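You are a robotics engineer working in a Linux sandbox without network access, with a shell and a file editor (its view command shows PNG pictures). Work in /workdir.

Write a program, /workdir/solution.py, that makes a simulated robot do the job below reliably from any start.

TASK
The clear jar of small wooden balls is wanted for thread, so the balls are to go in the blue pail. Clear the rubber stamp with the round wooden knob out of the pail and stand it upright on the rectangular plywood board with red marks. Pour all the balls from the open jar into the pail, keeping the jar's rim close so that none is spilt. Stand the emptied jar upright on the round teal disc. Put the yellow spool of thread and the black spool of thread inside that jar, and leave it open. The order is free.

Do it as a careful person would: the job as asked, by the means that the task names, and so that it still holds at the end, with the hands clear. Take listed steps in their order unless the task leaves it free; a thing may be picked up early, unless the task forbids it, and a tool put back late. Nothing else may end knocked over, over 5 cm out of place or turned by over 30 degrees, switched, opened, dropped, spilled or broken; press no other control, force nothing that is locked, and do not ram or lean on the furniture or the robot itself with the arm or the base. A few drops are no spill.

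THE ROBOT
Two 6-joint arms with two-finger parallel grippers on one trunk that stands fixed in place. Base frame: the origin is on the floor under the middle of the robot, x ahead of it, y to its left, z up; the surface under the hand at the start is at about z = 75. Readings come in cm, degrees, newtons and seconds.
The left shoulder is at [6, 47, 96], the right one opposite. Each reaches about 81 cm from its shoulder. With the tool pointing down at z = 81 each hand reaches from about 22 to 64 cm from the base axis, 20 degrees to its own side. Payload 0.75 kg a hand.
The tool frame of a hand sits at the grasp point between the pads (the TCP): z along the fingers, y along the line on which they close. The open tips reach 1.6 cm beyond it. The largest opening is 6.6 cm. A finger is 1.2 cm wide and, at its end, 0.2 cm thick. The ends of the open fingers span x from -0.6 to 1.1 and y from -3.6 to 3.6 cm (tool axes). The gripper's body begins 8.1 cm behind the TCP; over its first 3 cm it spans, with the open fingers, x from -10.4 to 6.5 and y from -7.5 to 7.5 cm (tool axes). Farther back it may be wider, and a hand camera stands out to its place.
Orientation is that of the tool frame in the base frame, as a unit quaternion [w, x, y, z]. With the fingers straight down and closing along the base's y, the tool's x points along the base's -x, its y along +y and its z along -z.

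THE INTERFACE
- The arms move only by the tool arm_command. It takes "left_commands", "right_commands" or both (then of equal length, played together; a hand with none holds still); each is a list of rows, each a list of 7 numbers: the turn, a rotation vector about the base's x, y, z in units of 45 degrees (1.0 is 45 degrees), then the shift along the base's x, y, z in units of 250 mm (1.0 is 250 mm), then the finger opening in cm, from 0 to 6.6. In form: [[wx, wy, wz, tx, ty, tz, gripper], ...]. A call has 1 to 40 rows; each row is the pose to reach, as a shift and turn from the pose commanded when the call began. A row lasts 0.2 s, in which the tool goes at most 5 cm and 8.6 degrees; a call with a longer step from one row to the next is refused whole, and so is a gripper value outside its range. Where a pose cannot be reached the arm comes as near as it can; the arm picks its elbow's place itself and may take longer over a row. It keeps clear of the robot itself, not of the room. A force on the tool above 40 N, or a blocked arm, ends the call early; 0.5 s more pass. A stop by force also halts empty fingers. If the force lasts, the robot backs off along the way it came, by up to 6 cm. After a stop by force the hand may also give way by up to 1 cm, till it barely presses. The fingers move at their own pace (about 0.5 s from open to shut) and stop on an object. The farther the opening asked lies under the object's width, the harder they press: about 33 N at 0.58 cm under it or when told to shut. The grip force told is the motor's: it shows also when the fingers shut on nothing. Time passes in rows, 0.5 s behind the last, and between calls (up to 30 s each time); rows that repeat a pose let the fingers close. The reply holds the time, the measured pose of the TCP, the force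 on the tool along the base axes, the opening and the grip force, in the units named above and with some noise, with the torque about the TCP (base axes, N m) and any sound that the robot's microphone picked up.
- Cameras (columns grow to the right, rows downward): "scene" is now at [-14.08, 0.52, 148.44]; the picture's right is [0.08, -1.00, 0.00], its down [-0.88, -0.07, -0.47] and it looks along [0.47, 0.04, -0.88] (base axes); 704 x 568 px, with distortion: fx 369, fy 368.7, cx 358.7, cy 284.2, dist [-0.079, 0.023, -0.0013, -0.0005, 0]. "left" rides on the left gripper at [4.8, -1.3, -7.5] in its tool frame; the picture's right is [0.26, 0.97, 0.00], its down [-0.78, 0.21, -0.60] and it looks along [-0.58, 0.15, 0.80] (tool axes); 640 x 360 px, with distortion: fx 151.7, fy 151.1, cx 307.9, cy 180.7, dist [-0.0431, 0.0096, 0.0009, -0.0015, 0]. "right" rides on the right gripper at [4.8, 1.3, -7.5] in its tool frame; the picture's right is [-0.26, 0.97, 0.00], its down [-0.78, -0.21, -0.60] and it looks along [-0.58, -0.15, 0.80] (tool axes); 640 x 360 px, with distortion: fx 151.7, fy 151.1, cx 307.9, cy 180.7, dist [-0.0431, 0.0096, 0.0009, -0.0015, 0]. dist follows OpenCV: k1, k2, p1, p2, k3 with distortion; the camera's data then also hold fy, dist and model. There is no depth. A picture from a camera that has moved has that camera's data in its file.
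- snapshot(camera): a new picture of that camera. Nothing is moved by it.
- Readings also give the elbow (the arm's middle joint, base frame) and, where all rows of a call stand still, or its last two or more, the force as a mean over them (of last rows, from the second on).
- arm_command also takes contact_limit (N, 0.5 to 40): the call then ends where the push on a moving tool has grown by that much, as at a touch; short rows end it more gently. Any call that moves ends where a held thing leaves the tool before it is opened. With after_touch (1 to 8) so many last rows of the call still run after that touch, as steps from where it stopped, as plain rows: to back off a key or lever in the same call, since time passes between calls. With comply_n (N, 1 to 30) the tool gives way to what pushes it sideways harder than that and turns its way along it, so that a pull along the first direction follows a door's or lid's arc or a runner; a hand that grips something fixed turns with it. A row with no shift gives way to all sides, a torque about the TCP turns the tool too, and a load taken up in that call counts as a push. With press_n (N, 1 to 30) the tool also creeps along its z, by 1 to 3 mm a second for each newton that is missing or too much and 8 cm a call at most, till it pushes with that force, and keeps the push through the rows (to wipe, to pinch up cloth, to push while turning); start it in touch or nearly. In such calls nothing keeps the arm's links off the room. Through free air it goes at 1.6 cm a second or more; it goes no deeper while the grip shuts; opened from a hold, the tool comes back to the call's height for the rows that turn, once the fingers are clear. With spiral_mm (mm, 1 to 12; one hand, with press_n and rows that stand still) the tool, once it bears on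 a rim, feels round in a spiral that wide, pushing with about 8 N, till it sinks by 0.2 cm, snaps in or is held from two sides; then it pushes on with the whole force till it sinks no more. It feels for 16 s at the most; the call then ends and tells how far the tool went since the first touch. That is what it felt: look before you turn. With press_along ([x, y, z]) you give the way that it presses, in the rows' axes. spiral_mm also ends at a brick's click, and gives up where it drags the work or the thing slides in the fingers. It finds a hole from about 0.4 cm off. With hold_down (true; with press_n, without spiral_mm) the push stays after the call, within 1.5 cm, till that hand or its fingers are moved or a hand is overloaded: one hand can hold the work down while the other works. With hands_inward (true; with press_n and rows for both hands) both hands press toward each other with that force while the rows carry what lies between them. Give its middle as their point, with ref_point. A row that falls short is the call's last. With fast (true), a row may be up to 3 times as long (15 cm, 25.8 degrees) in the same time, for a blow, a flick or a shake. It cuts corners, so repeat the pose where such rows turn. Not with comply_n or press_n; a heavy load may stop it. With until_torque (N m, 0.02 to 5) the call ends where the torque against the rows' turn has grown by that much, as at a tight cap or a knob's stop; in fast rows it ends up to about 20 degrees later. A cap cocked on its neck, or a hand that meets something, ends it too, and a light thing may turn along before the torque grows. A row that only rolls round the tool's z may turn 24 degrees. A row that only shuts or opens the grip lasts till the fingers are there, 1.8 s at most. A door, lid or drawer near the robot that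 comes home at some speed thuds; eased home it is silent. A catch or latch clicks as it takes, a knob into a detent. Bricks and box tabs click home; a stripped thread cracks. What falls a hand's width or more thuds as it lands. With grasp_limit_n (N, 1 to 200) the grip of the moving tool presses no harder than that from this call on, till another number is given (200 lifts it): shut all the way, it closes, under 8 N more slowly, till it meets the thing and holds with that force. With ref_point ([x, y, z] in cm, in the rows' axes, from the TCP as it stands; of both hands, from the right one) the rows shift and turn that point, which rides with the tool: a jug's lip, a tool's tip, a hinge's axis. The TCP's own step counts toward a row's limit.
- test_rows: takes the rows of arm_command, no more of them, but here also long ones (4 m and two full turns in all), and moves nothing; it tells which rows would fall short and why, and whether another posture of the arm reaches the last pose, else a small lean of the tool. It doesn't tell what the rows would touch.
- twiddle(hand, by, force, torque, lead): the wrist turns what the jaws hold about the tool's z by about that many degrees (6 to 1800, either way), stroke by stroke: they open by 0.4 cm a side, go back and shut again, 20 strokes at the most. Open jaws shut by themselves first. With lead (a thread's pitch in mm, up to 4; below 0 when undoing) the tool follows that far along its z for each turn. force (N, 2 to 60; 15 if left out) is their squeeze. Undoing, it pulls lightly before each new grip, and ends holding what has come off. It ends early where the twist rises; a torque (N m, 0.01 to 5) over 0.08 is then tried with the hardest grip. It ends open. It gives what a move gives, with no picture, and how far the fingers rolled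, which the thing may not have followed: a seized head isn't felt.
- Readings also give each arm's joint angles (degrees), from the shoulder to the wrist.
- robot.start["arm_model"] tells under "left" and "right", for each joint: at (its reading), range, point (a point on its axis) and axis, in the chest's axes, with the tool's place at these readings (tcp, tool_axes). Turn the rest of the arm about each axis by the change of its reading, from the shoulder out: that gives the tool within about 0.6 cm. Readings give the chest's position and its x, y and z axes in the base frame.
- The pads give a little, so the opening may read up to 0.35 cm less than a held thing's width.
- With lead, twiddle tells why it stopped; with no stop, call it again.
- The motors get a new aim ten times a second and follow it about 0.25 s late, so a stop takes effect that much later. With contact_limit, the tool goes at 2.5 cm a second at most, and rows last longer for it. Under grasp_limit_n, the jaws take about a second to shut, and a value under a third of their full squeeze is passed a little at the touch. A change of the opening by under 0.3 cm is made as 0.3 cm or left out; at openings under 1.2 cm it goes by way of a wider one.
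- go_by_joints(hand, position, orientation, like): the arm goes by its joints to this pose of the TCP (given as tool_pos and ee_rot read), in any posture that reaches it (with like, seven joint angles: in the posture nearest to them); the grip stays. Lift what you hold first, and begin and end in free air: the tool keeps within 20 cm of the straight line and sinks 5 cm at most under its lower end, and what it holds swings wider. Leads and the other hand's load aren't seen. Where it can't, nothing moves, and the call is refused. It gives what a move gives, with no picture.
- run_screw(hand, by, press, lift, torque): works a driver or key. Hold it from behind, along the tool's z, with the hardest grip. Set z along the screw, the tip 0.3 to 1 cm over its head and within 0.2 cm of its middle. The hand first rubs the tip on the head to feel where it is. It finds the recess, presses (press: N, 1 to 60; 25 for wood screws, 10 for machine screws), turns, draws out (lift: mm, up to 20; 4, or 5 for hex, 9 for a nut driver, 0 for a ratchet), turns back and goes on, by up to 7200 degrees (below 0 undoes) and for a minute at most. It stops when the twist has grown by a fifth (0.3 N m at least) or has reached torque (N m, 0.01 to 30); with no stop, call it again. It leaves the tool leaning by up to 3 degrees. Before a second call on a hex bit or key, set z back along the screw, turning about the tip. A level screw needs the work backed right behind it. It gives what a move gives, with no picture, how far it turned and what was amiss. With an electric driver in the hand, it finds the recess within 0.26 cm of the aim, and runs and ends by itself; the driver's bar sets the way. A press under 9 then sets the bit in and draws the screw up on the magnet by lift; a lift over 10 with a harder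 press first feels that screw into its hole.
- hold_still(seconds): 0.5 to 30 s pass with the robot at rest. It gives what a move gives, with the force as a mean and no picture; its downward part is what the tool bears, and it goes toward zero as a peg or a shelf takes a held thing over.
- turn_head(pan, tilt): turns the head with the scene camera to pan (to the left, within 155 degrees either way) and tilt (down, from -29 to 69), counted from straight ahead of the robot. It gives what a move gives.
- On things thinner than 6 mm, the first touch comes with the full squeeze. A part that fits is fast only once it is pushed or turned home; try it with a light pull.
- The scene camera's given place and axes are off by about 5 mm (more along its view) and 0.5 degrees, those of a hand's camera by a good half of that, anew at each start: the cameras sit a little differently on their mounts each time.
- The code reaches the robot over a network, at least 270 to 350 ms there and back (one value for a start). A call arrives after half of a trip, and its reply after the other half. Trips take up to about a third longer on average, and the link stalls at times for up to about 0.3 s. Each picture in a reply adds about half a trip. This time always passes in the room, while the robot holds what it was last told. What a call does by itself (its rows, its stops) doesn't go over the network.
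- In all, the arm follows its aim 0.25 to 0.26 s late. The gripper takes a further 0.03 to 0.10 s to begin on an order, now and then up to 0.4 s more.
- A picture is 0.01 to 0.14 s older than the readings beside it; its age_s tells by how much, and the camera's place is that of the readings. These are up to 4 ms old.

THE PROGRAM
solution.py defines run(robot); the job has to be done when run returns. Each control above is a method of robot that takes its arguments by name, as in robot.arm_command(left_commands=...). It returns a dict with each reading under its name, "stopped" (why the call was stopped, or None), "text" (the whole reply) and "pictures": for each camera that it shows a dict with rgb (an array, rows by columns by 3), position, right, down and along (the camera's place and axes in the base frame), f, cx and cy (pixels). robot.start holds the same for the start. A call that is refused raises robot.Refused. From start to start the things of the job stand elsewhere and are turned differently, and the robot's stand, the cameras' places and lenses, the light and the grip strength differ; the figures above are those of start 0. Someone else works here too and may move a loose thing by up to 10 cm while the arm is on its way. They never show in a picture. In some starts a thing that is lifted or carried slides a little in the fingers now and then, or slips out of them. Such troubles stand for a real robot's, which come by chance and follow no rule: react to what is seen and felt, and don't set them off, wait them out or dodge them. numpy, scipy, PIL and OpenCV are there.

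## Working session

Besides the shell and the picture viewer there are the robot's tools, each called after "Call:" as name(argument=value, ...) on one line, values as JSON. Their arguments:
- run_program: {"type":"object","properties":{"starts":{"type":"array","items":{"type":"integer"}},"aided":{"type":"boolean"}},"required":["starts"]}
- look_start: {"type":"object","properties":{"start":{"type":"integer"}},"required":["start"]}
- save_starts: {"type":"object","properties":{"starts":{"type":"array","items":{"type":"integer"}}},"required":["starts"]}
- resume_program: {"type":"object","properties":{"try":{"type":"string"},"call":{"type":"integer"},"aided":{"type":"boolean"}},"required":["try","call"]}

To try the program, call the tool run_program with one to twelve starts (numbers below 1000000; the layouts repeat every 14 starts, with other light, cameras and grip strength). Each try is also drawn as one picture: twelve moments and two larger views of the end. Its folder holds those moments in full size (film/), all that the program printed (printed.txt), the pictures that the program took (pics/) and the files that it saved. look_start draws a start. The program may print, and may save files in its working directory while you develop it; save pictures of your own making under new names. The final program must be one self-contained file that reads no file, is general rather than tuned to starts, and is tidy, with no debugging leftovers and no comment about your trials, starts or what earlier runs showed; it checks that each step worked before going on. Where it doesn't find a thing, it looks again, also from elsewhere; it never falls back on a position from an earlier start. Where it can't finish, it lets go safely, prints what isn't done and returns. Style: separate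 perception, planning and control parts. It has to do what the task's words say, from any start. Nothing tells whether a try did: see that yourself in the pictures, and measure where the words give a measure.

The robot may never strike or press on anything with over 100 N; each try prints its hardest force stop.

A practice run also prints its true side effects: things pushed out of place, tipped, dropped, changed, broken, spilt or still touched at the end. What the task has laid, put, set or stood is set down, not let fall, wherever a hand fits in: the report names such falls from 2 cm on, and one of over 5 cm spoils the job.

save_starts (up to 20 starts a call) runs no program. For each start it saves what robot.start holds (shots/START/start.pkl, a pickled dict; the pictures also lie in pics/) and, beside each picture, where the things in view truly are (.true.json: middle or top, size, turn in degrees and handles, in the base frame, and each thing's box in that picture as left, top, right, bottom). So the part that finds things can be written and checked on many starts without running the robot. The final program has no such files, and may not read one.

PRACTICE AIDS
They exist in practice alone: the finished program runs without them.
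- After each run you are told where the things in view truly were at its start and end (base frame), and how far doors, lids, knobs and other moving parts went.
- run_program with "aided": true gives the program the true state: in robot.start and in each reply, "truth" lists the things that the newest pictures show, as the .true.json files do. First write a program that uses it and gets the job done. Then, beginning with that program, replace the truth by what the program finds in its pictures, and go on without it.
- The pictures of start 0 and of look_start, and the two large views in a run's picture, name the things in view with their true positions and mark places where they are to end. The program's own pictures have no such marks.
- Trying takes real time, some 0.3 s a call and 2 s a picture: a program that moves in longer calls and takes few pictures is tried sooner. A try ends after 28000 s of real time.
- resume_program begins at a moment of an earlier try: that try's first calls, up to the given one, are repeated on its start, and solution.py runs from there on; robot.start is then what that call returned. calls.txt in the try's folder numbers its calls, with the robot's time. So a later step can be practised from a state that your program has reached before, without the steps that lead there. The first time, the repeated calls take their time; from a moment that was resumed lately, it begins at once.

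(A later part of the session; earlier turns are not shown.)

Call:
run_program(starts=[43,64,53,48,47,28,30,31,32,35,37,40])

```text
start 43: the program ran to its end; ended at 285 s after 157 calls; force stops 0; side effects: none; picture: runs/024_start43/film.png
truly, at the start (base frame, cm): price stamp middle [41.7, 8.9, 79.3], turned 4.0 degrees; plywood offcut middle [43.2, 33.9, 75.3], turned 38.0 degrees; craft ball jar middle [54.5, -20.1, 79.0], turned -83.0 degrees; slop pail middle [41.7, 8.9, 83.5], turned 4.0 degrees; teal wooden round middle [45.5, -8.3, 75.2], turned -1.0 degrees; thread spool middle [37.4, -8.0, 77.1], turned -150.0 degrees; thread spool middle [41.5, -21.0, 77.1], turned 27.0 degrees
truly, at the end (base frame, cm): price stamp middle [42.8, 33.6, 79.5], turned 29.0 degrees; plywood offcut middle [43.2, 33.8, 75.3], turned 38.0 degrees; craft ball jar middle [45.7, -8.5, 79.5], turned -40.0 degrees; slop pail middle [41.7, 8.9, 83.5], turned 4.0 degrees; teal wooden round middle [45.5, -8.3, 75.3], turned -1.0 degrees; thread spool middle [46.0, -8.1, 78.0], turned -128.0 degrees; thread spool middle [45.8, -8.3, 82.3], turned 35.0 degrees; craft ball jar lid middle [45.0, -28.0, 75.6], turned -90.0 degrees
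truly, parts that move: battery box lid turns from 0 (shut) to 150 (open) degrees: -0 at the start, -0 to -0 on the way, -0 at the end; decoupage glue bottle flip lid turns from 0 (shut) to 165 (open) degrees: -0 at the start, -0 to -0 on the way, -0 at the end; brown paint bottle flip lid turns from 0 (shut) to 165 (open) degrees: -0 at the start, -0 to -0 on the way, -0 at the end
The job is done.
calls 157 real 438 s cpu 30 s

start 64: the program ran to its end; ended at 289 s after 160 calls; force stops 0; side effects: none; picture: runs/024_start64/film.png
truly, at the start (base frame, cm): price stamp middle [42.0, 7.0, 79.3], turned -90.0 degrees; plywood offcut middle [43.9, 35.1, 75.3], turned 100.0 degrees; craft ball jar middle [49.3, -29.3, 79.0], turned 57.0 degrees; slop pail middle [42.0, 7.0, 83.5], turned -90.0 degrees; teal wooden round middle [46.3, -10.5, 75.2], turned 165.0 degrees; thread spool middle [38.6, -24.5, 77.1], turned 2.0 degrees; thread spool middle [37.5, -7.1, 77.1], turned -54.0 degrees; craft ball jar lid middle [40.0, -33.0, 75.6], turned -90.0 degrees
truly, at the end (base frame, cm): price stamp middle [43.5, 34.9, 79.5], turned -59.0 degrees; plywood offcut middle [43.9, 35.2, 75.3], turned 100.0 degrees; craft ball jar middle [46.4, -10.8, 79.5], turned 92.0 degrees; slop pail middle [42.1, 7.1, 83.5], turned -90.0 degrees; teal wooden round middle [46.3, -10.5, 75.3], turned 165.0 degrees; thread spool middle [46.2, -10.7, 78.0], turned 8.0 degrees; thread spool middle [46.7, -10.2, 82.3], turned -81.0 degrees; craft ball jar lid middle [40.0, -33.0, 75.6], turned -90.0 degrees; battery box lid middle [57.3, 50.5, 76.9], turned to -0.0 degrees (shut 0.0, open 150.0); fairy light battery box middle [57.5, 49.7, 75.9],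 turned -90.0 degrees
truly, parts that move: battery box lid turns from 0 (shut) to 150 (open) degrees: -0 at the start, -0 to -0 on the way, -0 at the end; decoupage glue bottle flip lid turns from 0 (shut) to 165 (open) degrees: -0 at the start, -0 to -0 on the way, -0 at the end; brown paint bottle flip lid turns from 0 (shut) to 165 (open) degrees: -0 at the start, -0 to -0 on the way, -0 at the end
The job is done.
calls 160 real 423 s cpu 31 s

start 53: the program ran to its end; ended at 270 s after 146 calls; force stops 0; side effects: none; picture: runs/024_start53/film.png
truly, at the start (base frame, cm): price stamp middle [47.0, 12.0, 79.3], turned -90.0 degrees; plywood offcut middle [51.1, 41.6, 75.3], turned 86.0 degrees; craft ball jar middle [50.9, -19.8, 79.0], turned 106.0 degrees; slop pail middle [47.0, 12.0, 83.5], turned -90.0 degrees; teal wooden round middle [47.8, -4.8, 75.2], turned 173.0 degrees; thread spool middle [35.2, -10.0, 77.1], turned 11.0 degrees; thread spool middle [44.0, -17.7, 77.1], turned -132.0 degrees
truly, at the end (base frame, cm): price stamp middle [50.8, 41.4, 79.5], turned -107.0 degrees; plywood offcut middle [51.0, 41.6, 75.3], turned 86.0 degrees; craft ball jar middle [48.0, -4.8, 79.5], turned 119.0 degrees; slop pail middle [46.9, 12.2, 83.5], turned -90.0 degrees; teal wooden round middle [47.8, -4.8, 75.3], turned 173.0 degrees; thread spool middle [48.3, -4.2, 78.0], turned 4.0 degrees; thread spool middle [48.2, -4.7, 82.3], turned -126.0 degrees; craft ball jar lid middle [45.0, -28.0, 75.6], turned -90.0 degrees
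truly, parts that move: battery box lid turns from 0 (shut) to 150 (open) degrees: -0 at the start, -0 to -0 on the way, -0 at the end; fairy light switch slides from 0 (shut) to 6 (open) mm: 0 at the start, 0 to 0 on the way, 0 at the end; decoupage glue bottle flip lid turns from 0 (shut) to 165 (open) degrees: -0 at the start, -0 to -0 on the way, -0 at the end; brown paint bottle flip lid turns from 0 (shut) to 165 (open) degrees: -0 at the start, -0 to -0 on the way, -0 at the end
The job is done.
calls 146 real 419 s cpu 32 s

start 48: the program ran to its end; ended at 348 s after 190 calls; force stops 0; side effects: none; picture: runs/024_start48/film.png
truly, at the start (base frame, cm): price stamp middle [36.0, 17.5, 79.3], turned -94.0 degrees; plywood offcut middle [35.7, 35.8, 75.3], turned -174.0 degrees; craft ball jar middle [49.1, -22.6, 79.0], turned -131.0 degrees; slop pail middle [36.0, 17.5, 83.5], turned -94.0 degrees; teal wooden round middle [44.4, -10.2, 75.2], turned -164.0 degrees; thread spool middle [30.4, -10.5, 77.1], turned -176.0 degrees; thread spool middle [38.3, -23.2, 77.1], turned -80.0 degrees
truly, at the end (base frame, cm): price stamp middle [35.7, 36.2, 79.5], turned 131.0 degrees; plywood offcut middle [35.7, 35.6, 75.3], turned -174.0 degrees; craft ball jar middle [45.0, -9.3, 79.5], turned -164.0 degrees; slop pail middle [36.0, 17.8, 83.5], turned -94.0 degrees; teal wooden round middle [44.4, -10.2, 75.3], turned -164.0 degrees; thread spool middle [45.5, -9.2, 78.0], turned 177.0 degrees; thread spool middle [45.0, -9.5, 82.3], turned -74.0 degrees; craft ball jar lid middle [40.0, -33.0, 75.6], turned -90.0 degrees; battery box lid middle [57.3, 50.5, 76.9], turned to -0.0 degrees (shut 0.0, open 150.0)
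truly, parts that move: battery box lid turns from 0 (shut) to 150 (open) degrees: -0 at the start, -0 to -0 on the way, -0 at the end; fairy light switch slides from 0 (shut) to 6 (open) mm: 0 at the start, 0 to 0 on the way, 0 at the end; decoupage glue bottle flip lid turns from 0 (shut) to 165 (open) degrees: -0 at the start, -0 to -0 on the way, -0 at the end; brown paint bottle flip lid turns from 0 (shut) to 165 (open) degrees: -0 at the start, -0 to -0 on the way, -0 at the end
Setback: the stamp slipped out of the fingers.
Setback: the stamp slipped out of the fingers.
The job is done.
calls 190 real 509 s cpu 48 s

start 47: the program ran to its end; ended at 425 s after 233 calls; force stops 0; side effects: none; picture: runs/024_start47/film.png
truly, at the start (base frame, cm): price stamp middle [40.6, 7.9, 79.3], turned 88.0 degrees; plywood offcut middle [46.5, 35.1, 75.3], turned -88.0 degrees; craft ball jar middle [54.6, -21.9, 79.0], turned -44.0 degrees; slop pail middle [40.6, 7.9, 83.5], turned 88.0 degrees; teal wooden round middle [50.9, -10.2, 75.2], turned -27.0 degrees; thread spool middle [39.8, -6.6, 77.1], turned -150.0 degrees; thread spool middle [35.3, -17.9, 77.1], turned 76.0 degrees
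truly, at the end (base frame, cm): price stamp middle [46.3, 35.1, 79.5], turned 120.0 degrees; plywood offcut middle [46.5, 35.1, 75.3], turned -88.0 degrees; craft ball jar middle [50.7, -10.2, 79.5], turned 24.0 degrees; slop pail middle [40.6, 8.0, 83.5], turned 89.0 degrees; teal wooden round middle [50.9, -10.2, 75.3], turned -27.0 degrees; thread spool middle [51.0, -10.1, 82.3], turned -179.0 degrees; thread spool middle [50.9, -10.1, 78.0], turned 67.0 degrees; craft ball jar lid middle [45.0, -28.0, 75.6], turned -90.0 degrees
truly, parts that move: battery box lid turns from 0 (shut) to 150 (open) degrees: -0 at the start, -0 to -0 on the way, -0 at the end; decoupage glue bottle flip lid turns from 0 (shut) to 165 (open) degrees: -0 at the start, -0 to -0 on the way, -0 at the end
Setback: the yellow spool slipped out of the fingers.
Setback: the yellow spool is not to be seen.
Setback: the yellow spool is not to be seen.
Setback: the fingers did not take the yellow spool.
The job is done.
calls 233 real 580 s cpu 53 s

start 28: the program ran to its end; ended at 294 s after 163 calls; force stops 0; side effects: none; picture: runs/024_start28/film.png
truly, at the start (base frame, cm): price stamp middle [33.3, 2.9, 79.3], turned 14.0 degrees; plywood offcut middle [38.2, 24.9, 75.3], turned -58.0 degrees; craft ball jar middle [44.6, -37.4, 79.0], turned 88.0 degrees; slop pail middle [33.3, 2.9, 83.5], turned 14.0 degrees; teal wooden round middle [40.1, -15.0, 75.2], turned 83.0 degrees; thread spool middle [29.7, -14.0, 77.1], turned 68.0 degrees; thread spool middle [37.5, -30.6, 77.1], turned -92.0 degrees; craft ball jar lid middle [35.0, -38.0, 75.6], turned -90.0 degrees
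truly, at the end (base frame, cm): price stamp middle [38.2, 24.9, 79.5], turned 38.0 degrees; plywood offcut middle [38.1, 24.9, 75.3], turned -58.0 degrees; craft ball jar middle [40.3, -15.0, 79.5], turned 118.0 degrees; slop pail middle [33.3, 3.1, 83.5], turned 14.0 degrees; teal wooden round middle [40.1, -15.0, 75.3], turned 83.0 degrees; thread spool middle [40.8, -14.4, 78.0], turned 97.0 degrees; thread spool middle [40.3, -15.0, 82.3], turned -89.0 degrees; craft ball jar lid middle [35.0, -38.0, 75.6], turned -90.0 degrees; battery box lid middle [52.3, 45.5, 76.9], turned to -0.0 degrees (shut 0.0, open 150.0); fairy light switch middle [52.2, 41.6, 77.0], slid to 0.0 (shut 0.0, open 0.6); fairy light battery box middle [52.5, 44.7, 75.9], turned -90.0 degrees; white marker cap middle [53.2, -41.3, 75.8], turned 2.0 degrees
truly, parts that move: battery box lid turns from 0 (shut) to 150 (open) degrees: -0 at the start, -0 to -0 on the way, -0 at the end; fairy light switch slides from 0 (shut) to 6 (open) mm: 0 at the start, 0 to 0 on the way, 0 at the end; decoupage glue bottle flip lid turns from 0 (shut) to 165 (open) degrees: -0 at the start, -0 to -0 on the way, -0 at the end; brown paint bottle flip lid turns from 0 (shut) to 165 (open) degrees: -0 at the start, -0 to -0 on the way, -0 at the end
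Setback: the black spool is no longer where it was.
The job is done.
calls 163 real 448 s cpu 33 s

start 30: the program ran to its end; ended at 255 s after 143 calls; force stops 0; side effects: none; picture: runs/024_start30/film.png
truly, at the start (base frame, cm): price stamp middle [36.5, 9.1, 79.3], turned -74.0 degrees; plywood offcut middle [45.9, 34.3, 75.3], turned 127.0 degrees; craft ball jar middle [48.3, -33.0, 79.0], turned -158.0 degrees; slop pail middle [36.5, 9.1, 83.5], turned -74.0 degrees; teal wooden round middle [33.9, -10.7, 75.2], turned 93.0 degrees; thread spool middle [37.8, -22.3, 77.1], turned 25.0 degrees; thread spool middle [49.8, -24.1, 77.1], turned 43.0 degrees; craft ball jar lid middle [40.0, -33.0, 75.6], turned -90.0 degrees
truly, at the end (base frame, cm): price stamp middle [45.9, 33.7, 79.5], turned -40.0 degrees; plywood offcut middle [45.7, 34.3, 75.3], turned 127.0 degrees; craft ball jar middle [34.2, -10.6, 79.5], turned -108.0 degrees; slop pail middle [36.4, 9.2, 83.5], turned -74.0 degrees; teal wooden round middle [33.9, -10.7, 75.3], turned 93.0 degrees; thread spool middle [34.2, -10.6, 78.0], turned 40.0 degrees; thread spool middle [34.2, -10.4, 82.3], turned 48.0 degrees; craft ball jar lid middle [40.0, -33.0, 75.6], turned -90.0 degrees; fairy light switch middle [57.2, 46.6, 77.0], slid to 0.0 (shut 0.0, open 0.6); battery box lid middle [57.3, 50.5, 76.9], turned to -0.0 degrees (shut 0.0, open 150.0); fairy light battery box middle [57.5, 49.7, 75.9], turned -90.0 degrees
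truly, parts that move: battery box lid turns from 0 (shut) to 150 (open) degrees: -0 at the start, -0 to -0 on the way, -0 at the end; fairy light switch slides from 0 (shut) to 6 (open) mm: 0 at the start, 0 to 0 on the way, 0 at the end; decoupage glue bottle flip lid turns from 0 (shut) to 165 (open) degrees: -0 at the start, -0 to -0 on the way, -0 at the end; brown paint bottle flip lid turns from 0 (shut) to 165 (open) degrees: -0 at the start, -0 to -0 on the way, -0 at the end
The job is done.
calls 143 real 395 s cpu 28 s

start 31: the program ran to its end; ended at 264 s after 143 calls; force stops 0; side effects: none; picture: runs/024_start31/film.png
truly, at the start (base frame, cm): price stamp middle [42.0, 2.0, 79.3], turned -90.0 degrees; plywood offcut middle [37.7, 22.4, 75.3], turned 75.0 degrees; craft ball jar middle [46.7, -28.1, 79.0], turned 77.0 degrees; slop pail middle [42.0, 2.0, 83.5], turned -90.0 degrees; teal wooden round middle [46.0, -16.7, 75.2], turned -176.0 degrees; thread spool middle [29.4, -18.0, 77.1], turned 17.0 degrees; thread spool middle [33.5, -32.8, 77.1], turned 171.0 degrees
truly, at the end (base frame, cm): price stamp middle [37.4, 22.0, 79.5], turned -77.0 degrees; plywood offcut middle [37.6, 22.4, 75.3], turned 75.0 degrees; craft ball jar middle [46.4, -16.5, 79.5], turned 96.0 degrees; slop pail middle [42.0, 2.0, 83.5], turned -90.0 degrees; teal wooden round middle [46.0, -16.7, 75.3], turned -176.0 degrees; thread spool middle [46.8, -16.2, 78.0], turned 1.0 degrees; thread spool middle [46.4, -16.4, 82.3], turned -180.0 degrees; craft ball jar lid middle [40.0, -38.0, 75.6], turned -90.0 degrees; battery box lid middle [57.3, 45.5, 76.9], turned to -0.0 degrees (shut 0.0, open 150.0); fairy light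 switch middle [57.2, 41.6, 77.0], slid to 0.0 (shut 0.0, open 0.6); fairy light battery box middle [57.5, 44.7, 75.9], turned -90.0 degrees
truly, parts that move: battery box lid turns from 0 (shut) to 150 (open) degrees: -0 at the start, -0 to -0 on the way, -0 at the end; fairy light switch slides from 0 (shut) to 6 (open) mm: 0 at the start, 0 to 0 on the way, 0 at the end; decoupage glue bottle flip lid turns from 0 (shut) to 165 (open) degrees: -0 at the start, -0 to -0 on the way, -0 at the end; brown paint bottle flip lid turns from 0 (shut) to 165 (open) degrees: -0 at the start, -0 to -0 on the way, -0 at the end
The job is done.
calls 143 real 400 s cpu 29 s

start 32: the program ran to its end; ended at 265 s after 145 calls; force stops 0; side effects: none; picture: runs/024_start32/film.png
truly, at the start (base frame, cm): price stamp middle [39.2, 17.2, 79.3], turned -85.0 degrees; plywood offcut middle [35.0, 40.4, 75.3], turned 52.0 degrees; craft ball jar middle [48.4, -17.0, 79.0], turned 175.0 degrees; slop pail middle [39.2, 17.2, 83.5], turned -85.0 degrees; teal wooden round middle [43.2, -6.6, 75.2], turned 88.0 degrees; thread spool middle [30.9, -10.1, 77.1], turned -15.0 degrees; thread spool middle [40.8, -18.5, 77.1], turned 53.0 degrees
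truly, at the end (base frame, cm): price stamp middle [34.4, 40.0, 79.5], turned -57.0 degrees; plywood offcut middle [35.0, 40.4, 75.3], turned 52.0 degrees; craft ball jar middle [42.9, -6.5, 79.5], turned 61.0 degrees; slop pail middle [39.2, 17.4, 83.5], turned -85.0 degrees; teal wooden round middle [43.2, -6.6, 75.3], turned 88.0 degrees; thread spool middle [43.0, -6.4, 78.0], turned -21.0 degrees; thread spool middle [43.1, -6.2, 82.3], turned 61.0 degrees; craft ball jar lid middle [40.0, -28.0, 75.6], turned -90.0 degrees; battery box lid middle [57.3, 55.5, 76.9], turned to -0.0 degrees (shut 0.0, open 150.0)
truly, parts that move: battery box lid turns from 0 (shut) to 150 (open) degrees: -0 at the start, -0 to -0 on the way, -0 at the end; decoupage glue bottle flip lid turns from 0 (shut) to 165 (open) degrees: -0 at the start, -0 to -0 on the way, -0 at the end; brown paint bottle flip lid turns from 0 (shut) to 165 (open) degrees: -0 at the start, -0 to -0 on the way, -0 at the end
The job is done.
calls 145 real 413 s cpu 29 s

start 35: the program ran to its end; ended at 276 s after 155 calls; force stops 0; side effects: none; picture: runs/024_start35/film.png
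truly, at the start (base frame, cm): price stamp middle [36.5, 12.2, 79.3], turned -106.0 degrees; plywood offcut middle [41.0, 35.1, 75.3], turned 57.0 degrees; craft ball jar middle [50.2, -34.0, 79.0], turned -2.0 degrees; slop pail middle [36.5, 12.2, 83.5], turned -106.0 degrees; teal wooden round middle [40.3, -12.4, 75.2], turned -113.0 degrees; thread spool middle [29.2, -4.3, 77.1], turned -128.0 degrees; thread spool middle [33.7, -23.3, 77.1], turned -141.0 degrees; craft ball jar lid middle [40.0, -33.0, 75.6], turned -90.0 degrees
truly, at the end (base frame, cm): price stamp middle [40.4, 34.9, 79.5], turned -75.0 degrees; plywood offcut middle [40.7, 35.2, 75.3], turned 57.0 degrees; craft ball jar middle [40.5, -12.3, 79.5], turned 5.0 degrees; slop pail middle [36.4, 12.2, 83.5], turned -106.0 degrees; teal wooden round middle [40.3, -12.4, 75.3], turned -113.0 degrees; thread spool middle [40.2, -12.1, 78.0], turned 155.0 degrees; thread spool middle [40.7, -12.2, 82.3], turned -136.0 degrees; craft ball jar lid middle [40.0, -33.0, 75.6], turned -90.0 degrees; battery box lid middle [57.3, 50.5, 76.9], turned to -0.0 degrees (shut 0.0, open 150.0); fairy light battery box middle [57.5, 49.7, 75.9], turned -90.0 degrees
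truly, parts that move: battery box lid turns from 0 (shut) to 150 (open) degrees: -0 at the start, -0 to -0 on the way, -0 at the end; decoupage glue bottle flip lid turns from 0 (shut) to 165 (open) degrees: -0 at the start, -0 to -0 on the way, -0 at the end; brown paint bottle flip lid turns from 0 (shut) to 165 (open) degrees: -0 at the start, -0 to -0 on the way, -0 at the end
The job is done.
calls 155 real 444 s cpu 30 s

start 37: the program ran to its end; ended at 289 s after 163 calls; force stops 0; side effects: none; picture: runs/024_start37/film.png
truly, at the start (base frame, cm): price stamp middle [47.0, 7.0, 79.3], turned -90.0 degrees; plywood offcut middle [45.6, 31.6, 75.3], turned 59.0 degrees; craft ball jar middle [52.6, -23.4, 79.0], turned -174.0 degrees; slop pail middle [47.0, 7.0, 83.5], turned -90.0 degrees; teal wooden round middle [49.8, -12.1, 75.2], turned -95.0 degrees; thread spool middle [37.1, -21.9, 77.1], turned 11.0 degrees; thread spool middle [39.5, -12.2, 77.1], turned -77.0 degrees
truly, at the end (base frame, cm): price stamp middle [45.1, 31.3, 79.5], turned -69.0 degrees; plywood offcut middle [45.6, 31.6, 75.3], turned 59.0 degrees; craft ball jar middle [49.6, -12.1, 79.5], turned -167.0 degrees; slop pail middle [47.1, 7.1, 83.5], turned -90.0 degrees; teal wooden round middle [49.8, -12.1, 75.3], turned -95.0 degrees; thread spool middle [50.0, -12.0, 78.0], turned 11.0 degrees; thread spool middle [49.8, -12.2, 82.3], turned -64.0 degrees; craft ball jar lid middle [45.0, -33.0, 75.6], turned -90.0 degrees
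truly, parts that move: battery box lid turns from 0 (shut) to 150 (open) degrees: -0 at the start, -0 to -0 on the way, -0 at the end; decoupage glue bottle flip lid turns from 0 (shut) to 165 (open) degrees: -0 at the start, -0 to -0 on the way, -0 at the end
Setback: the stamp slipped out of the fingers.
The job is done.
calls 163 real 445 s cpu 39 s

start 40: the program ran to its end; ended at 256 s after 143 calls; force stops 0; side effects: none; picture: runs/024_start40/film.png
truly, at the start (base frame, cm): price stamp middle [39.7, 5.1, 79.3], turned 38.0 degrees; plywood offcut middle [34.9, 28.7, 75.3], turned -35.0 degrees; craft ball jar middle [49.2, -35.2, 79.0], turned -94.0 degrees; slop pail middle [39.7, 5.1, 83.5], turned 38.0 degrees; teal wooden round middle [47.6, -19.0, 75.2], turned -91.0 degrees; thread spool middle [38.8, -12.9, 77.1], turned 142.0 degrees; thread spool middle [34.6, -25.1, 77.1], turned -60.0 degrees
truly, at the end (base frame, cm): price stamp middle [34.6, 28.4, 79.5], turned 57.0 degrees; plywood offcut middle [34.9, 28.7, 75.3], turned -35.0 degrees; craft ball jar middle [47.9, -18.8, 79.5], turned -48.0 degrees; slop pail middle [39.6, 5.1, 83.5], turned 38.0 degrees; teal wooden round middle [47.6, -19.0, 75.3], turned -91.0 degrees; thread spool middle [48.0, -18.5, 78.0], turned 155.0 degrees; thread spool middle [47.9, -18.7, 82.3], turned -64.0 degrees; craft ball jar lid middle [40.0, -38.0, 75.6], turned -90.0 degrees; battery box lid middle [57.3, 45.5, 76.9], turned to -0.0 degrees (shut 0.0, open 150.0)
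truly, parts that move: battery box lid turns from 0 (shut) to 150 (open) degrees: -0 at the start, -0 to -0 on the way, -0 at the end; decoupage glue bottle flip lid turns from 0 (shut) to 165 (open) degrees: -0 at the start, -0 to -0 on the way, -0 at the end; brown paint bottle flip lid turns from 0 (shut) to 165 (open) degrees: -0 at the start, -0 to -0 on the way, -0 at the end
The job is done.
calls 143 real 407 s cpu 28 s
```

```bash
cd /workdir; rm -rf src_v15; cp -r src src_v15; grep -n "Setback" runs/024_start47/trace.txt; awk '/stow\/take\/withdraw|take\/grasp/{c++} c>=2' runs/024_start47/trace.txt | grep -v "sink\|settle\|find_pail\|fit_board\|find_disc\|thread_area" | cut -c1-170 | sed -n 1,130p
```

```text
170:Setback: the yellow spool slipped out of the fingers.
206:Setback: the yellow spool is not to be seen.
240:Setback: the yellow spool is not to be seen.
366:Setback: the fingers did not take the yellow spool.
#99 t186 take/grasp/set_opening r 2 rows d[0. 0. 0.] g0.0 -> [40.39 -7.57 81.12] F[3. 3. 6.] w2.64
#100 t189 stow/take/withdraw r 6 rows d[-0.25  0.03  9.03] g0.0 -> [39.85 -7.92 87.74] F[1. 0. 0.] w0.0 stopped in row 6 (right hand): the held thing left the tool; the c
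#101 t190 take/withdraw/check_hold r hold_still -> [39.85 -7.93 87.74] F[0. 0. 1.] w0.0
Setback: the yellow spool slipped out of the fingers.
#102 t192 work/recover/withdraw r 3 rows d[-0.14  0.01  5.02] g0.0 -> [39.7  -8.09 91.18] F[  0.  -0. -10.] w0.0
#103 t197 look_around/park/travel r 22 rows d[ -9.87 -36.27  21.52] g0.0 -> [ 30.55 -43.71 114.82] F[11.  2.  8.] w0.0
#104 t198 look_around/park/travel r 3 rows d[-1.34 -3.06 -2.15] g0.0 -> [ 28.99 -46.98 112.78] F[9. 0. 7.] w0.0
#105 work/look_around/head_view snapshot scene
   . match_body jar (0.166, array([52.02, -9.9 , 75.5 ]), (0, 0))
   . find_spool yellow None
   . find_spool black [ 36.13 -17.56  75.  ]
   . find_spool yellow None
#106 t204 stow/seek_spool/look_down r 15 rows d[ 15.04  18.55 -23.95] g6.6 -> [ 43.73 -28.59  89.33] F[2. 1. 5.] w6.6
#107 seek_spool/look_down/look snapshot right
   . located [-2.94 -2.29  4.14] [ 1.07  0.54 -0.19] moved [ 0.09 -0.73  0.01] [ 0.24 -0.01  0.41] dq [ 0.6  0.1  0.  -3.9 -1.1 -0.8] 
   . match_body yellow (0.403, array([ 44.62, -28.89,  76.4 ]), (0, 0))
   . match_body yellow (0.387, array([ 45.39, -29.98,  77.79]), (90, 0))
#108 t208 spaced/sweep/look_down r 11 rows d[-13.65 -10.73  14.18] g6.6 -> [ 30.3  -39.27 103.07] F[11.  5.  4.] w6.6
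#109 sweep/look_down/look snapshot right
   . located [-3.92 -2.01  2.32] [ 1.16  0.04 -0.14] moved [ 0.14 -0.17  0.13] [0.02 0.02 0.05] dq [ 0.6  0.2  0.  -3.8 -1.1 -0.8] 
   . find_spool yellow None
#110 t213 stow/seek_spool/look_down r 13 rows d[  9.32  20.79 -14.69] g6.6 -> [ 39.37 -18.45  88.81] F[2. 1. 6.] w6.6
#111 seek_spool/look_down/look snapshot right
   . located [-2.46 -2.77  4.03] [ 1.2   0.53 -0.29] moved [-0.29  0.33 -0.16] [ 0.05 -0.12 -0.13] dq [ 0.6  0.3  0.1 -3.7 -1.  -0.7] 
   . match_body yellow (0.821, array([ 36.49, -17.7 ,  74.6 ]), (0, 0))
   . match_body yellow (0.597, array([ 40.04, -19.03,  76.39]), (90, 0))
#112 t217 spaced/sweep/look_down r 9 rows d[-6.92 -6.73 14.66] g6.6 -> [ 32.58 -25.17 102.47] F[11.  7.  4.] w6.6
#113 sweep/look_down/look snapshot right
   . located [-3.02 -3.16  2.81] [ 1.19  0.42 -0.1 ] moved [ 0.03 -0.09  0.06] [-0.18  0.05  0.13] dq [ 0.6  0.2 -0.  -3.7 -1.  -0.8] 
   . find_spool yellow None
#114 t221 spaced/sweep/look_down r 7 rows d[ 2.29 16.09  0.84] g6.6 -> [ 34.69  -9.43 103.67] F[ -9. -10.  -4.] w6.6
#115 sweep/look_down/look snapshot right
   . located [-2.22 -3.81  2.78] [ 1.    0.64 -0.13] moved [-0.   -0.06  0.12] [-0.16 -0.03 -0.01] dq [ 0.6  0.2 -0.  -3.6 -1.  -0.8] 
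   . find_spool yellow None
Setback: the yellow spool is not to be seen.
#116 t226 look_around/park/travel r 15 rows d[ -5.5  -37.24   8.53] g6.6 -> [ 29.49 -46.26 112.26] F[8. 1. 2.] w6.6
#117 work/look_around/head_view snapshot scene
   . match_body jar (0.165, array([52.02, -9.9 , 75.5 ]), (0, 0))
   . find_spool yellow None
   . find_spool black [ 36.13 -17.56  75.  ]
   . find_spool yellow None
#118 t232 stow/seek_spool/look_down r 15 rows d[ 14.53  17.9  -23.86] g6.6 -> [ 43.72 -28.35  89.09] F[2. 1. 6.] w6.6
#119 seek_spool/look_down/look snapshot right
   . located [-2.63 -2.19  4.25] [0.92 0.52 0.09] moved [0.4  0.12 0.01] [0.06 0.04 0.27] dq [ 0.7  0.2  0.  -3.6 -0.9 -0.8] 
   . match_body yellow (0.426, array([ 44.37, -28.65,  76.4 ]), (0, 0))
   . match_body yellow (0.359, array([ 43.52, -28.69,  77.19]), (90, 0))
#120 t237 spaced/sweep/look_down r 11 rows d[-13.5  -10.98  14.05] g6.6 -> [ 30.43 -39.3  102.46] F[10.  4.  6.] w6.6
#121 sweep/look_down/look snapshot right
   . located [-3.81 -1.92  2.37] [ 1.18 -0.01  0.04] moved [-0.16 -0.1  -0.19] [ 0.16 -0.06 -0.12] dq [ 0.8  0.2  0.1 -3.6 -0.9 -0.9] 
   . find_spool yellow None
#122 t242 stow/seek_spool/look_down r 13 rows d[ 10.19  21.86 -14.26] g6.6 -> [ 40.45 -17.6   88.77] F[0. 2. 6.] w6.6
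#123 seek_spool/look_down/look snapshot right
   . located [-2.33 -2.64  4.12] [ 0.94  0.59 -0.04] moved [-0.1   0.31  0.14] [-0.14  0.05 -0.01] dq [ 0.8  0.3  0.1 -3.6 -1.  -0.9] 
   . match_body yellow (0.801, array([ 36.21, -17.61,  74.8 ]), (0, 0))
   . match_body yellow (0.663, array([ 39.85, -18.93,  76.19]), (90, 0))
#124 t246 spaced/sweep/look_down r 10 rows d[-7.77 -7.61 14.46] g6.6 -> [ 32.83 -25.01 102.2 ] F[11.  7.  3.] w6.6
#125 sweep/look_down/look snapshot right
   . located [-2.85 -3.08  2.93] [1.04 0.47 0.17] moved [ 0.02 -0.15 -0.02] [-0.1   0.04  0.12] dq [ 0.8  0.3  0.  -3.6 -1.  -0.9] 
   . find_spool yellow None
#126 t249 spaced/sweep/look_down r 7 rows d[ 2.24 15.94  0.86] g6.6 -> [ 34.9   -9.6  103.29] F[ -9. -12.  -5.] w6.6
#127 sweep/look_down/look snapshot right
   . located [-2.16 -3.67  2.92] [0.9  0.58 0.04] moved [-0.04  0.    0.14] [-0.04 -0.12 -0.08] dq [ 0.8  0.3  0.  -3.6 -0.9 -0.9] 
   . find_spool yellow None
Setback: the yellow spool is not to be seen.
#128 t255 look_around/park/travel r 15 rows d[ -5.75 -37.07   8.64] g6.6 -> [ 29.51 -46.19 112.02] F[ 5.  2. -2.] w6.6
#129 work/look_around/head_view snapshot scene
   . match_body jar (0.165, array([52.02, -9.9 , 75.5 ]), (0, 0))
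   . find_spool yellow None
   . find_spool black [ 36.13 -17.56  75.  ]
   . find_spool black [ 36.13 -17.56  75.  ]
#130 t261 stow/seek_spool/look_down r 17 rows d[  7.74  28.16 -23.82] g6.6 -> [ 36.86 -18.1   88.94] F[1. 2. 6.] w6.6
#131 seek_spool/look_down/look snapshot right
   . located [-2.21 -2.74  4.18] [ 0.96  0.54 -0.13] moved [-0.05  0.09 -0.17] [ 0.15  0.01 -0.16] dq [ 0.8  0.3 -0.  -3.5 -0.9 -0.9] 
   . match_body black (0.87, array([ 36.24, -17.63,  75.  ]), (0, 0))
   . match_body black (0.604, array([ 39.48, -19.23,  77.19]), (90, 0))
#134 stow/take/look snapshot right
   . located [-2.16 -2.75  3.99] [ 1.21  0.45 -0.22] moved [-0.12 -0.02 -0.13] [ 0.1   0.03 -0.03] dq [ 0.8  0.3 -0.  -3.6 -0.9 -0.9] 
   . find_flange Circle(centre=array([ 36.28, -17.67,  79.3 ]), scale=np.float64(1.0107797050153642), support=np.float64(0.9861111111111112))
#137 stow/take/look snapshot right
   . find_flange Circle(centre=array([ 36.13, -17.69,  79.3 ]), scale=np.float64(1.0025973680687428), support=np.float64(0.9583333333333334))
#139 t272 take/grasp/set_opening r 2 rows d[0. 0. 0.] g0.0 -> [ 35.22 -18.19  80.4 ] F[-4. -3.  5.] w2.64
#140 t274 stow/take/withdraw r 6 rows d[-0.19  0.13  9.02] g0.0 -> [ 34.71 -18.57  87.67] F[  0.  -1. -10.] w2.64
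#141 t277 stow/put_in_jar/look_down r 9 rows d[16.99  7.16  6.37] g0.0 -> [ 51.82 -11.    94.93] F[-18. -12.  -3.] w2.64
#142 put_in_jar/look_down/look snapshot right
   . located [-2.94 -3.08  2.85] [ 1.17  0.61 -0.22] moved [ 0.05 -0.15  0.28] [0.03 0.11 0.23] dq [ 0.8  0.2 -0.  -3.5 -0.9 -0.9] 
   . range_disc [52.1  -9.95 75.45]
   . match_body jar (0.164, array([51.91, -9.9 , 75.5 ]), (0, 0))
#144 stow/put_in_jar/look snapshot right
   . located [-2.78 -2.97  2.58] [ 1.29  0.52 -0.3 ] moved [-0.02  0.02 -0.12] [ 0.04 -0.   -0.06] dq [ 0.8  0.2 -0.  -3.5 -1.  -0.9] 
   . range_disc [52.13 -9.92 75.43]
   . match_body jar (0.182, array([51.91, -9.9 , 75.5 ]), (0, 0))
#156 t294 put_in_jar/release_in_mouth/set_opening r 2 rows d[0. 0. 0.] g3.2 -> [ 50.76 -10.43  85.51] F[-11.  -8.   0.] w3.15
#157 t295 stow/put_in_jar/withdraw r 3 rows d[-0.05  0.02  5.  ] g3.2 -> [ 50.43 -10.71  87.95] F[-1. -2. -7.] w3.15
#158 t301 look_around/park/travel r 22 rows d[-21.61 -36.03  24.14] g3.2 -> [ 29.11 -46.2  114.96] F[ -7.   0. -12.] w3.15
#159 t302 look_around/park/travel r 3 rows d[-0.31 -0.53 -2.82] g3.2 -> [ 28.74 -46.63 112.29] F[ -8.   2. -10.] w3.15
#160 work/look_around/head_view snapshot scene
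   . match_body jar (0.168, array([52.02, -9.9 , 75.5 ]), (0, 0))
   . find_spool yellow None
   . find_spool yellow None
#161 t308 stow/seek_spool/look_down r 17 rows d[ 10.85  28.14 -23.97] g6.6 -> [ 39.66 -18.66  88.41] F[2. 2. 6.] w6.6
#162 seek_spool/look_down/look snapshot right
   . located [-2.35 -2.55  4.2 ] [ 0.95  0.62 -0.03] moved [0.1  0.22 0.04] [-0.2  -0.04  0.07] dq [ 0.8  0.2  0.  -3.5 -1.  -0.9] 
   . match_body yellow (0.416, array([ 38.26, -17.7 ,  75.8 ]), (0, 0))
   . match_body yellow (0.887, array([ 39.7 , -19.04,  76.39]), (90, 0))
#163 t314 raise_up/take/travel r 19 rows d[-3.48  1.61 -1.81] g6.0 -> [ 36.25 -17.1   86.68] F[1. 2. 5.] w6.01
#165 raise_up/take/look snapshot right
   . located [-1.94 -2.06  3.99] [1.7  0.91 0.32] moved [-0.54 -0.06 -0.63] [ 0.32 -0.17 -0.02] dq [ 0.8  0.2  0.  -3.5 -0.7 -1. ] 
   . match_body yellow (0.841, array([ 39.86, -19.17,  76.39]), (90, 0))
#167 raise_up/take/look snapshot right
   . match_body yellow (0.827, array([ 39.82, -19.17,  76.19]), (90, 0))
#172 t324 take/grasp/set_opening r 2 rows d[0. 0. 0.] g0.0 -> [ 36.08 -17.08  76.25] F[ 2.  3. -0.] w2.42
#173 t327 raise_up/take/withdraw r 7 rows d[-0.05  0.12 12.19] g0.0 -> [ 36.   -17.09  87.25] F[-0. -1. -8.] w2.42
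#174 t331 stow/raise_up/travel r 18 rows d[ 9.61 -1.49  2.63] g0.0 -> [ 45.63 -18.07  91.3 ] F[-16.  -4.   1.] w2.42
#175 t332 stow/raise_up/travel r 1 rows d[-0.02 -0.51 -1.42] g0.0 -> [ 45.51 -18.45  90.04] F[-17.  -4.   2.] w2.42
#187 t345 raise_up/set_down/unload r 1 rows d[-0.01  0.    0.4 ] g0.0 -> [ 45.98 -18.43  79.69] F[-2.  0.  9.] w2.42
#188 t346 raise_up/set_down/unload r 1 rows d[-0.01  0.    0.4 ] g0.0 -> [ 45.98 -18.43  79.7 ] F[3. 2. 6.] w2.42
#189 t347 raise_up/set_down/set_opening r 2 rows d[0. 0. 0.] g6.6 -> [ 45.88 -18.62  79.48] F[5. 0. 2.] w6.6
#190 t349 raise_up/set_down/withdraw r 6 rows d[-0.24 -0.02 10.39] g6.6 -> [ 45.28 -18.85  87.79] F[-1.  0. -8.] w6.6
#191 t354 look_around/park/travel r 22 rows d[-11.28 -18.64  24.46] g6.6 -> [ 35.03 -36.99 114.02] F[15.  2.  8.] w6.6
#192 t357 look_around/park/travel r 9 rows d[-6.3  -9.67 -2.09] g6.6 -> [ 28.59 -46.83 112.17] F[11.  1.  5.] w6.6
#193 work/look_around/head_view snapshot scene
   . match_body jar (0.168, array([52.02, -9.9 , 75.5 ]), (0, 0))
   . find_spool yellow [ 45.83 -17.9   75.  ]
   . find_spool yellow [ 45.83 -17.9   75.  ]
#194 t363 stow/seek_spool/look_down r 18 rows d[ 17.96  28.23 -23.99] g6.6 -> [ 46.02 -18.68  88.47] F[3. 2. 6.] w6.6
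#195 seek_spool/look_down/look snapshot right
   . located [-2.61 -2.51  3.94] [ 1.07  0.63 -0.06] moved [ 0.47 -0.1   0.43] [-0.14  0.14 -0.12] dq [ 0.8  0.3  0.1 -3.4 -0.6 -1.1] 
   . match_body yellow (0.856, array([ 45.86, -18.06,  75.4 ]), (0, 0))
   . match_body yellow (0.354, array([ 44.62, -18.75,  77.19]), (90, 0))
#197 stow/take/look snapshot right
```

View /workdir/runs/024_start47/film.png

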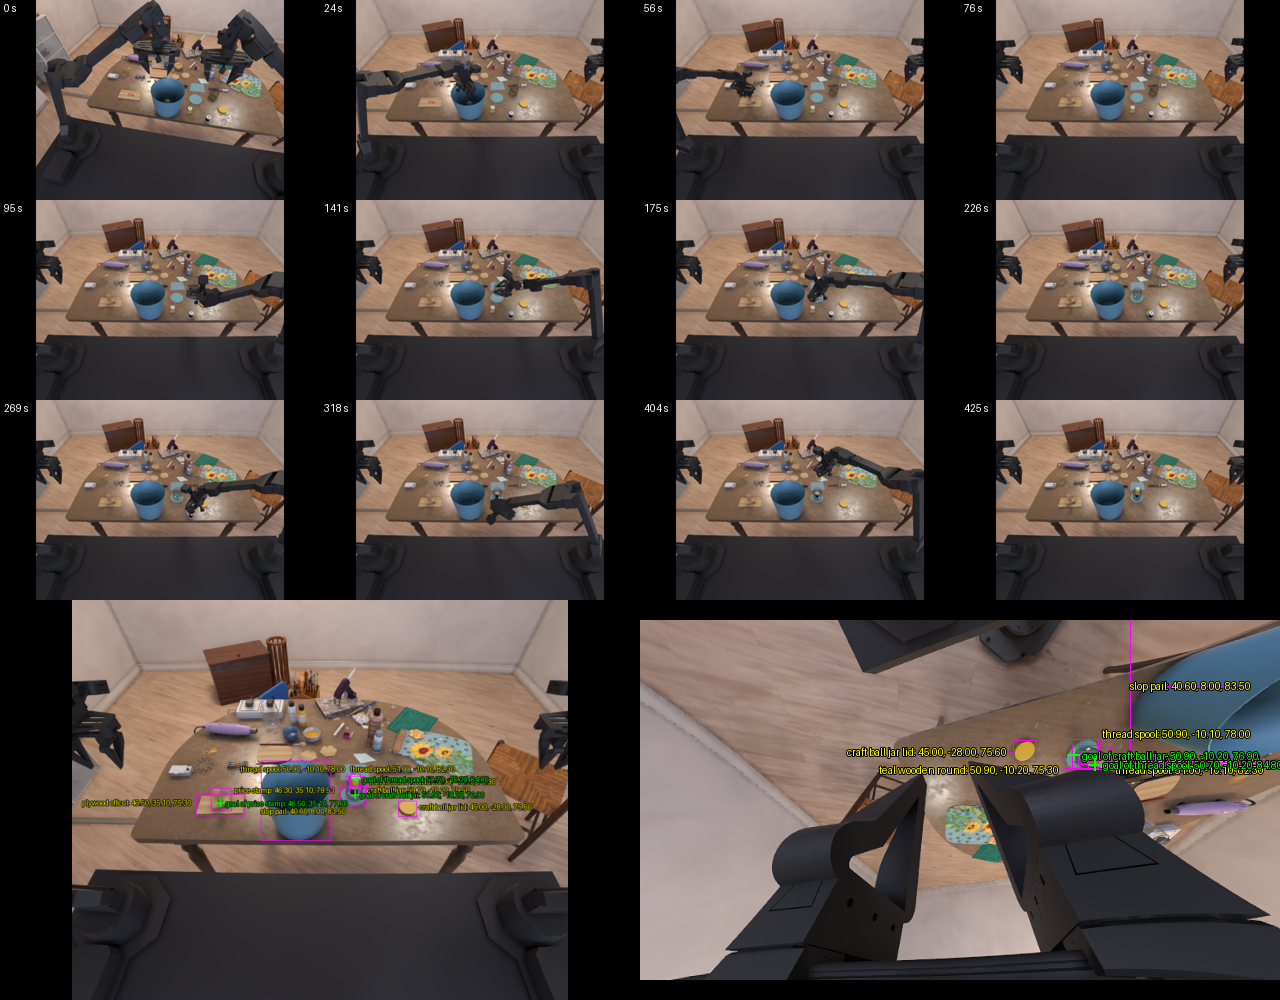

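```bash
cd /workdir; awk '/^#8[5-9] |^#9[0-9] /{p=1} /^#100 /{p=0} p' runs/024_start47/trace.txt | cut -c1-170 | grep -v "find_pail\|fit_board\|thread_area" | tail -28; echo; awk '/^#197 /{p=1} /^#215 /{p=0} p' runs/024_start47/trace.txt | cut -c1-170 | grep -v "find_pail\|fit_board\|thread_area"
```

```text
#85 t157 stand_jar/set_down/set_opening r 2 rows d[0. 0. 0.] g6.6 -> [ 52.7  -10.16  79.84] F[1. 1. 3.] w6.6
#86 t159 stand_jar/set_down/withdraw r 4 rows d[-1.24 -3.19  5.59] g6.6 -> [ 51.31 -13.55  83.41] F[ 12.   8. -10.] w6.6
#87 t164 look_around/park/travel r 20 rows d[ -8.17 -35.42  18.36] g6.6 -> [ 43.67 -48.73 103.35] F[14.  1. -3.] w6.6
#88 t164 look_around/park/travel r 1 rows d[-0.53 -0.24 -1.58] g6.6 -> [ 43.05 -48.96 102.82] F[-0.  2.  8.] w6.6
#89 work/look_around/head_view snapshot scene
   . find_disc [52.03 -9.86 75.5 ]
   . match_body jar (0.164, array([52.02, -9.9 , 75.5 ]), (0, 0))
   . find_spool yellow [40.73 -6.25 75.  ]
   . find_spool black [ 36.18 -17.54  75.  ]
#90 t170 work/stow/bend_wrist r go_by_joints -> [ 29.08 -46.55 111.3 ] F[ 1. -1. -7.] w6.6
   . find_spool yellow [40.73 -6.25 75.  ]
#91 t175 stow/seek_spool/look_down r 20 rows d[ 11.81  39.38 -22.86] g6.6 -> [40.47 -7.29 89.22] F[2. 2. 6.] w6.6
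#92 seek_spool/look_down/look snapshot right
   . located [-2.06 -3.05  3.94] [ 0.91  0.56 -0.1 ] moved [-0.15  0.47 -0.03] [-0.31 -0.01  0.04] dq [ 0.5  0.2  0.1 -3.9 -1.  -1. ] 
   . match_body yellow (0.876, array([40.77, -6.39, 75.2 ]), (0, 0))
   . match_body yellow (0.322, array([38.72, -7.09, 76.39]), (90, 0))
#93 t179 stow/take/travel r 9 rows d[-0.38  0.45  1.73] g4.8 -> [39.92 -6.95 90.35] F[-13.  -9.  -0.] w4.8
#94 t180 stow/take/settle r 1 rows d[ 0.24  0.15 -1.46] g4.8 -> [40.2  -6.67 89.29] F[-3. -1.  4.] w4.8
#95 stow/take/look snapshot right
   . located [-2.57 -2.7   3.27] [ 0.63  0.48 -0.52] moved [-0.06  0.28 -0.25] [0.01 0.18 0.33] dq [ 0.5  0.2  0.1 -3.8 -1.  -1. ] 
   . find_flange Circle(centre=array([40.81, -6.26, 79.3 ]), scale=np.float64(1.0363094653308569), support=np.float64(1.0))
#96 t183 stow/take/settle r 4 rows d[ 0.14 -0.49 -6.  ] g4.8 -> [40.47 -7.06 83.41] F[2. 2. 5.] w4.8
#97 stow/take/look snapshot right
   . find_flange Circle(centre=array([40.73, -6.76, 79.3 ]), scale=np.float64(1.0225426406675024), support=np.float64(0.8055555555555556))
#98 t185 stow/take/settle r 2 rows d[-0.15 -0.51 -2.22] g4.8 -> [40.37 -7.52 81.19] F[2. 2. 6.] w4.8
#99 t186 take/grasp/set_opening r 2 rows d[0. 0. 0.] g0.0 -> [40.39 -7.57 81.12] F[3. 3. 6.] w2.64

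#197 stow/take/look snapshot right
   . located [-2.54 -2.59  3.69] [ 1.16  0.47 -0.1 ] moved [-0.06 -0.11 -0.09] [-0.04  0.01  0.39] dq [ 0.8  0.2  0.1 -3.4 -0.5 -1.1] 
   . find_flange Circle(centre=array([ 45.92, -17.95,  79.3 ]), scale=np.float64(1.0141538026330867), support=np.float64(1.0))
#198 t369 stow/take/settle r 4 rows d[ 0.25  0.24 -5.6 ] g4.8 -> [ 45.21 -18.23  83.06] F[3. 2. 6.] w4.8
#199 t370 stow/take/settle r 1 rows d[-0.28 -0.18 -0.42] g4.8 -> [ 44.88 -18.36  82.51] F[4. 2. 6.] w4.8
#200 stow/take/look snapshot right
   . find_flange Circle(centre=array([ 44.32, -18.58,  79.3 ]), scale=np.float64(0.7315556407630426), support=np.float64(0.5555555555555556))
#201 t372 stow/take/settle r 3 rows d[ 0.05 -0.12 -3.77] g4.8 -> [ 44.85 -18.43  78.89] F[2. 3. 6.] w4.8
#202 t374 take/grasp/set_opening r 2 rows d[0. 0. 0.] g0.0 -> [ 44.88 -18.47  78.77] F[-0.  1.  6.] w2.31
#203 t375 take/grasp/set_opening r 2 rows d[0. 0. 0.] g4.8 -> [ 44.88 -18.51  78.68] F[2. 3. 4.] w4.82
Setback: the fingers did not take the yellow spool.
#204 t377 work/recover/withdraw r 6 rows d[-0.14  0.11  9.04] g4.8 -> [ 44.28 -18.79  85.57] F[-0. -1. -9.] w4.82
#205 t382 look_around/park/travel r 19 rows d[-15.39 -28.06  25.08] g4.8 -> [ 29.84 -46.33 112.71] F[12.  0.  7.] w4.82
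#206 t383 look_around/park/travel r 2 rows d[-0.95 -0.52 -2.06] g4.8 -> [ 28.73 -46.82 110.73] F[11.  0.  8.] w4.82
#207 work/look_around/head_view snapshot scene
   . find_disc [52.05 -9.86 75.5 ]
   . match_body jar (0.167, array([52.02, -9.9 , 75.5 ]), (0, 0))
   . find_spool yellow [ 45.8  -17.84  75.  ]
   . find_spool yellow [ 45.8  -17.84  75.  ]
#208 t389 stow/seek_spool/look_down r 18 rows d[ 17.98  28.12 -23.81] g6.6 -> [ 46.43 -18.83  87.22] F[2. 0. 6.] w6.6
#209 seek_spool/look_down/look snapshot right
   . located [-2.37 -2.22  4.1 ] [1.02 0.62 0.17] moved [0.26 0.35 0.16] [ 0.02 -0.04 -1.15] dq [ 0.9  0.3  0.2 -3.4 -0.4 -1. ] 
   . match_body yellow (0.862, array([ 45.76, -17.92,  75.6 ]), (0, 0))
   . match_body yellow (0.325, array([ 44.48, -18.67,  77.39]), (90, 0))
#210 t392 stow/take/settle r 4 rows d[-1.63  0.59  1.35] g4.8 -> [ 44.63 -18.48  88.03] F[-13. -10.  -0.] w4.8
#211 t393 stow/take/settle r 1 rows d[0.1  0.23 0.46] g4.8 -> [ 44.7  -18.34  88.46] F[-14. -10.  -1.] w4.8
#212 stow/take/look snapshot right
   . located [-2.58 -2.56  3.64] [ 1.23  0.45 -0.15] moved [-0.28 -0.28 -0.17] [0.04 0.01 0.3 ] dq [ 0.9  0.3  0.2 -3.4 -0.4 -0.9] 
   . find_flange Circle(centre=array([ 45.94, -17.9 ,  79.3 ]), scale=np.float64(1.0117701615025008), support=np.float64(1.0))
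#213 t396 stow/take/settle r 4 rows d[ 0.25 -0.05 -5.86] g4.8 -> [ 45.16 -18.03  83.08] F[3. 2. 6.] w4.8
#214 t397 stow/take/settle r 1 rows d[-0.25 -0.29 -0.42] g4.8 -> [ 44.89 -18.21  82.68] F[2. 2. 6.] w4.8
```

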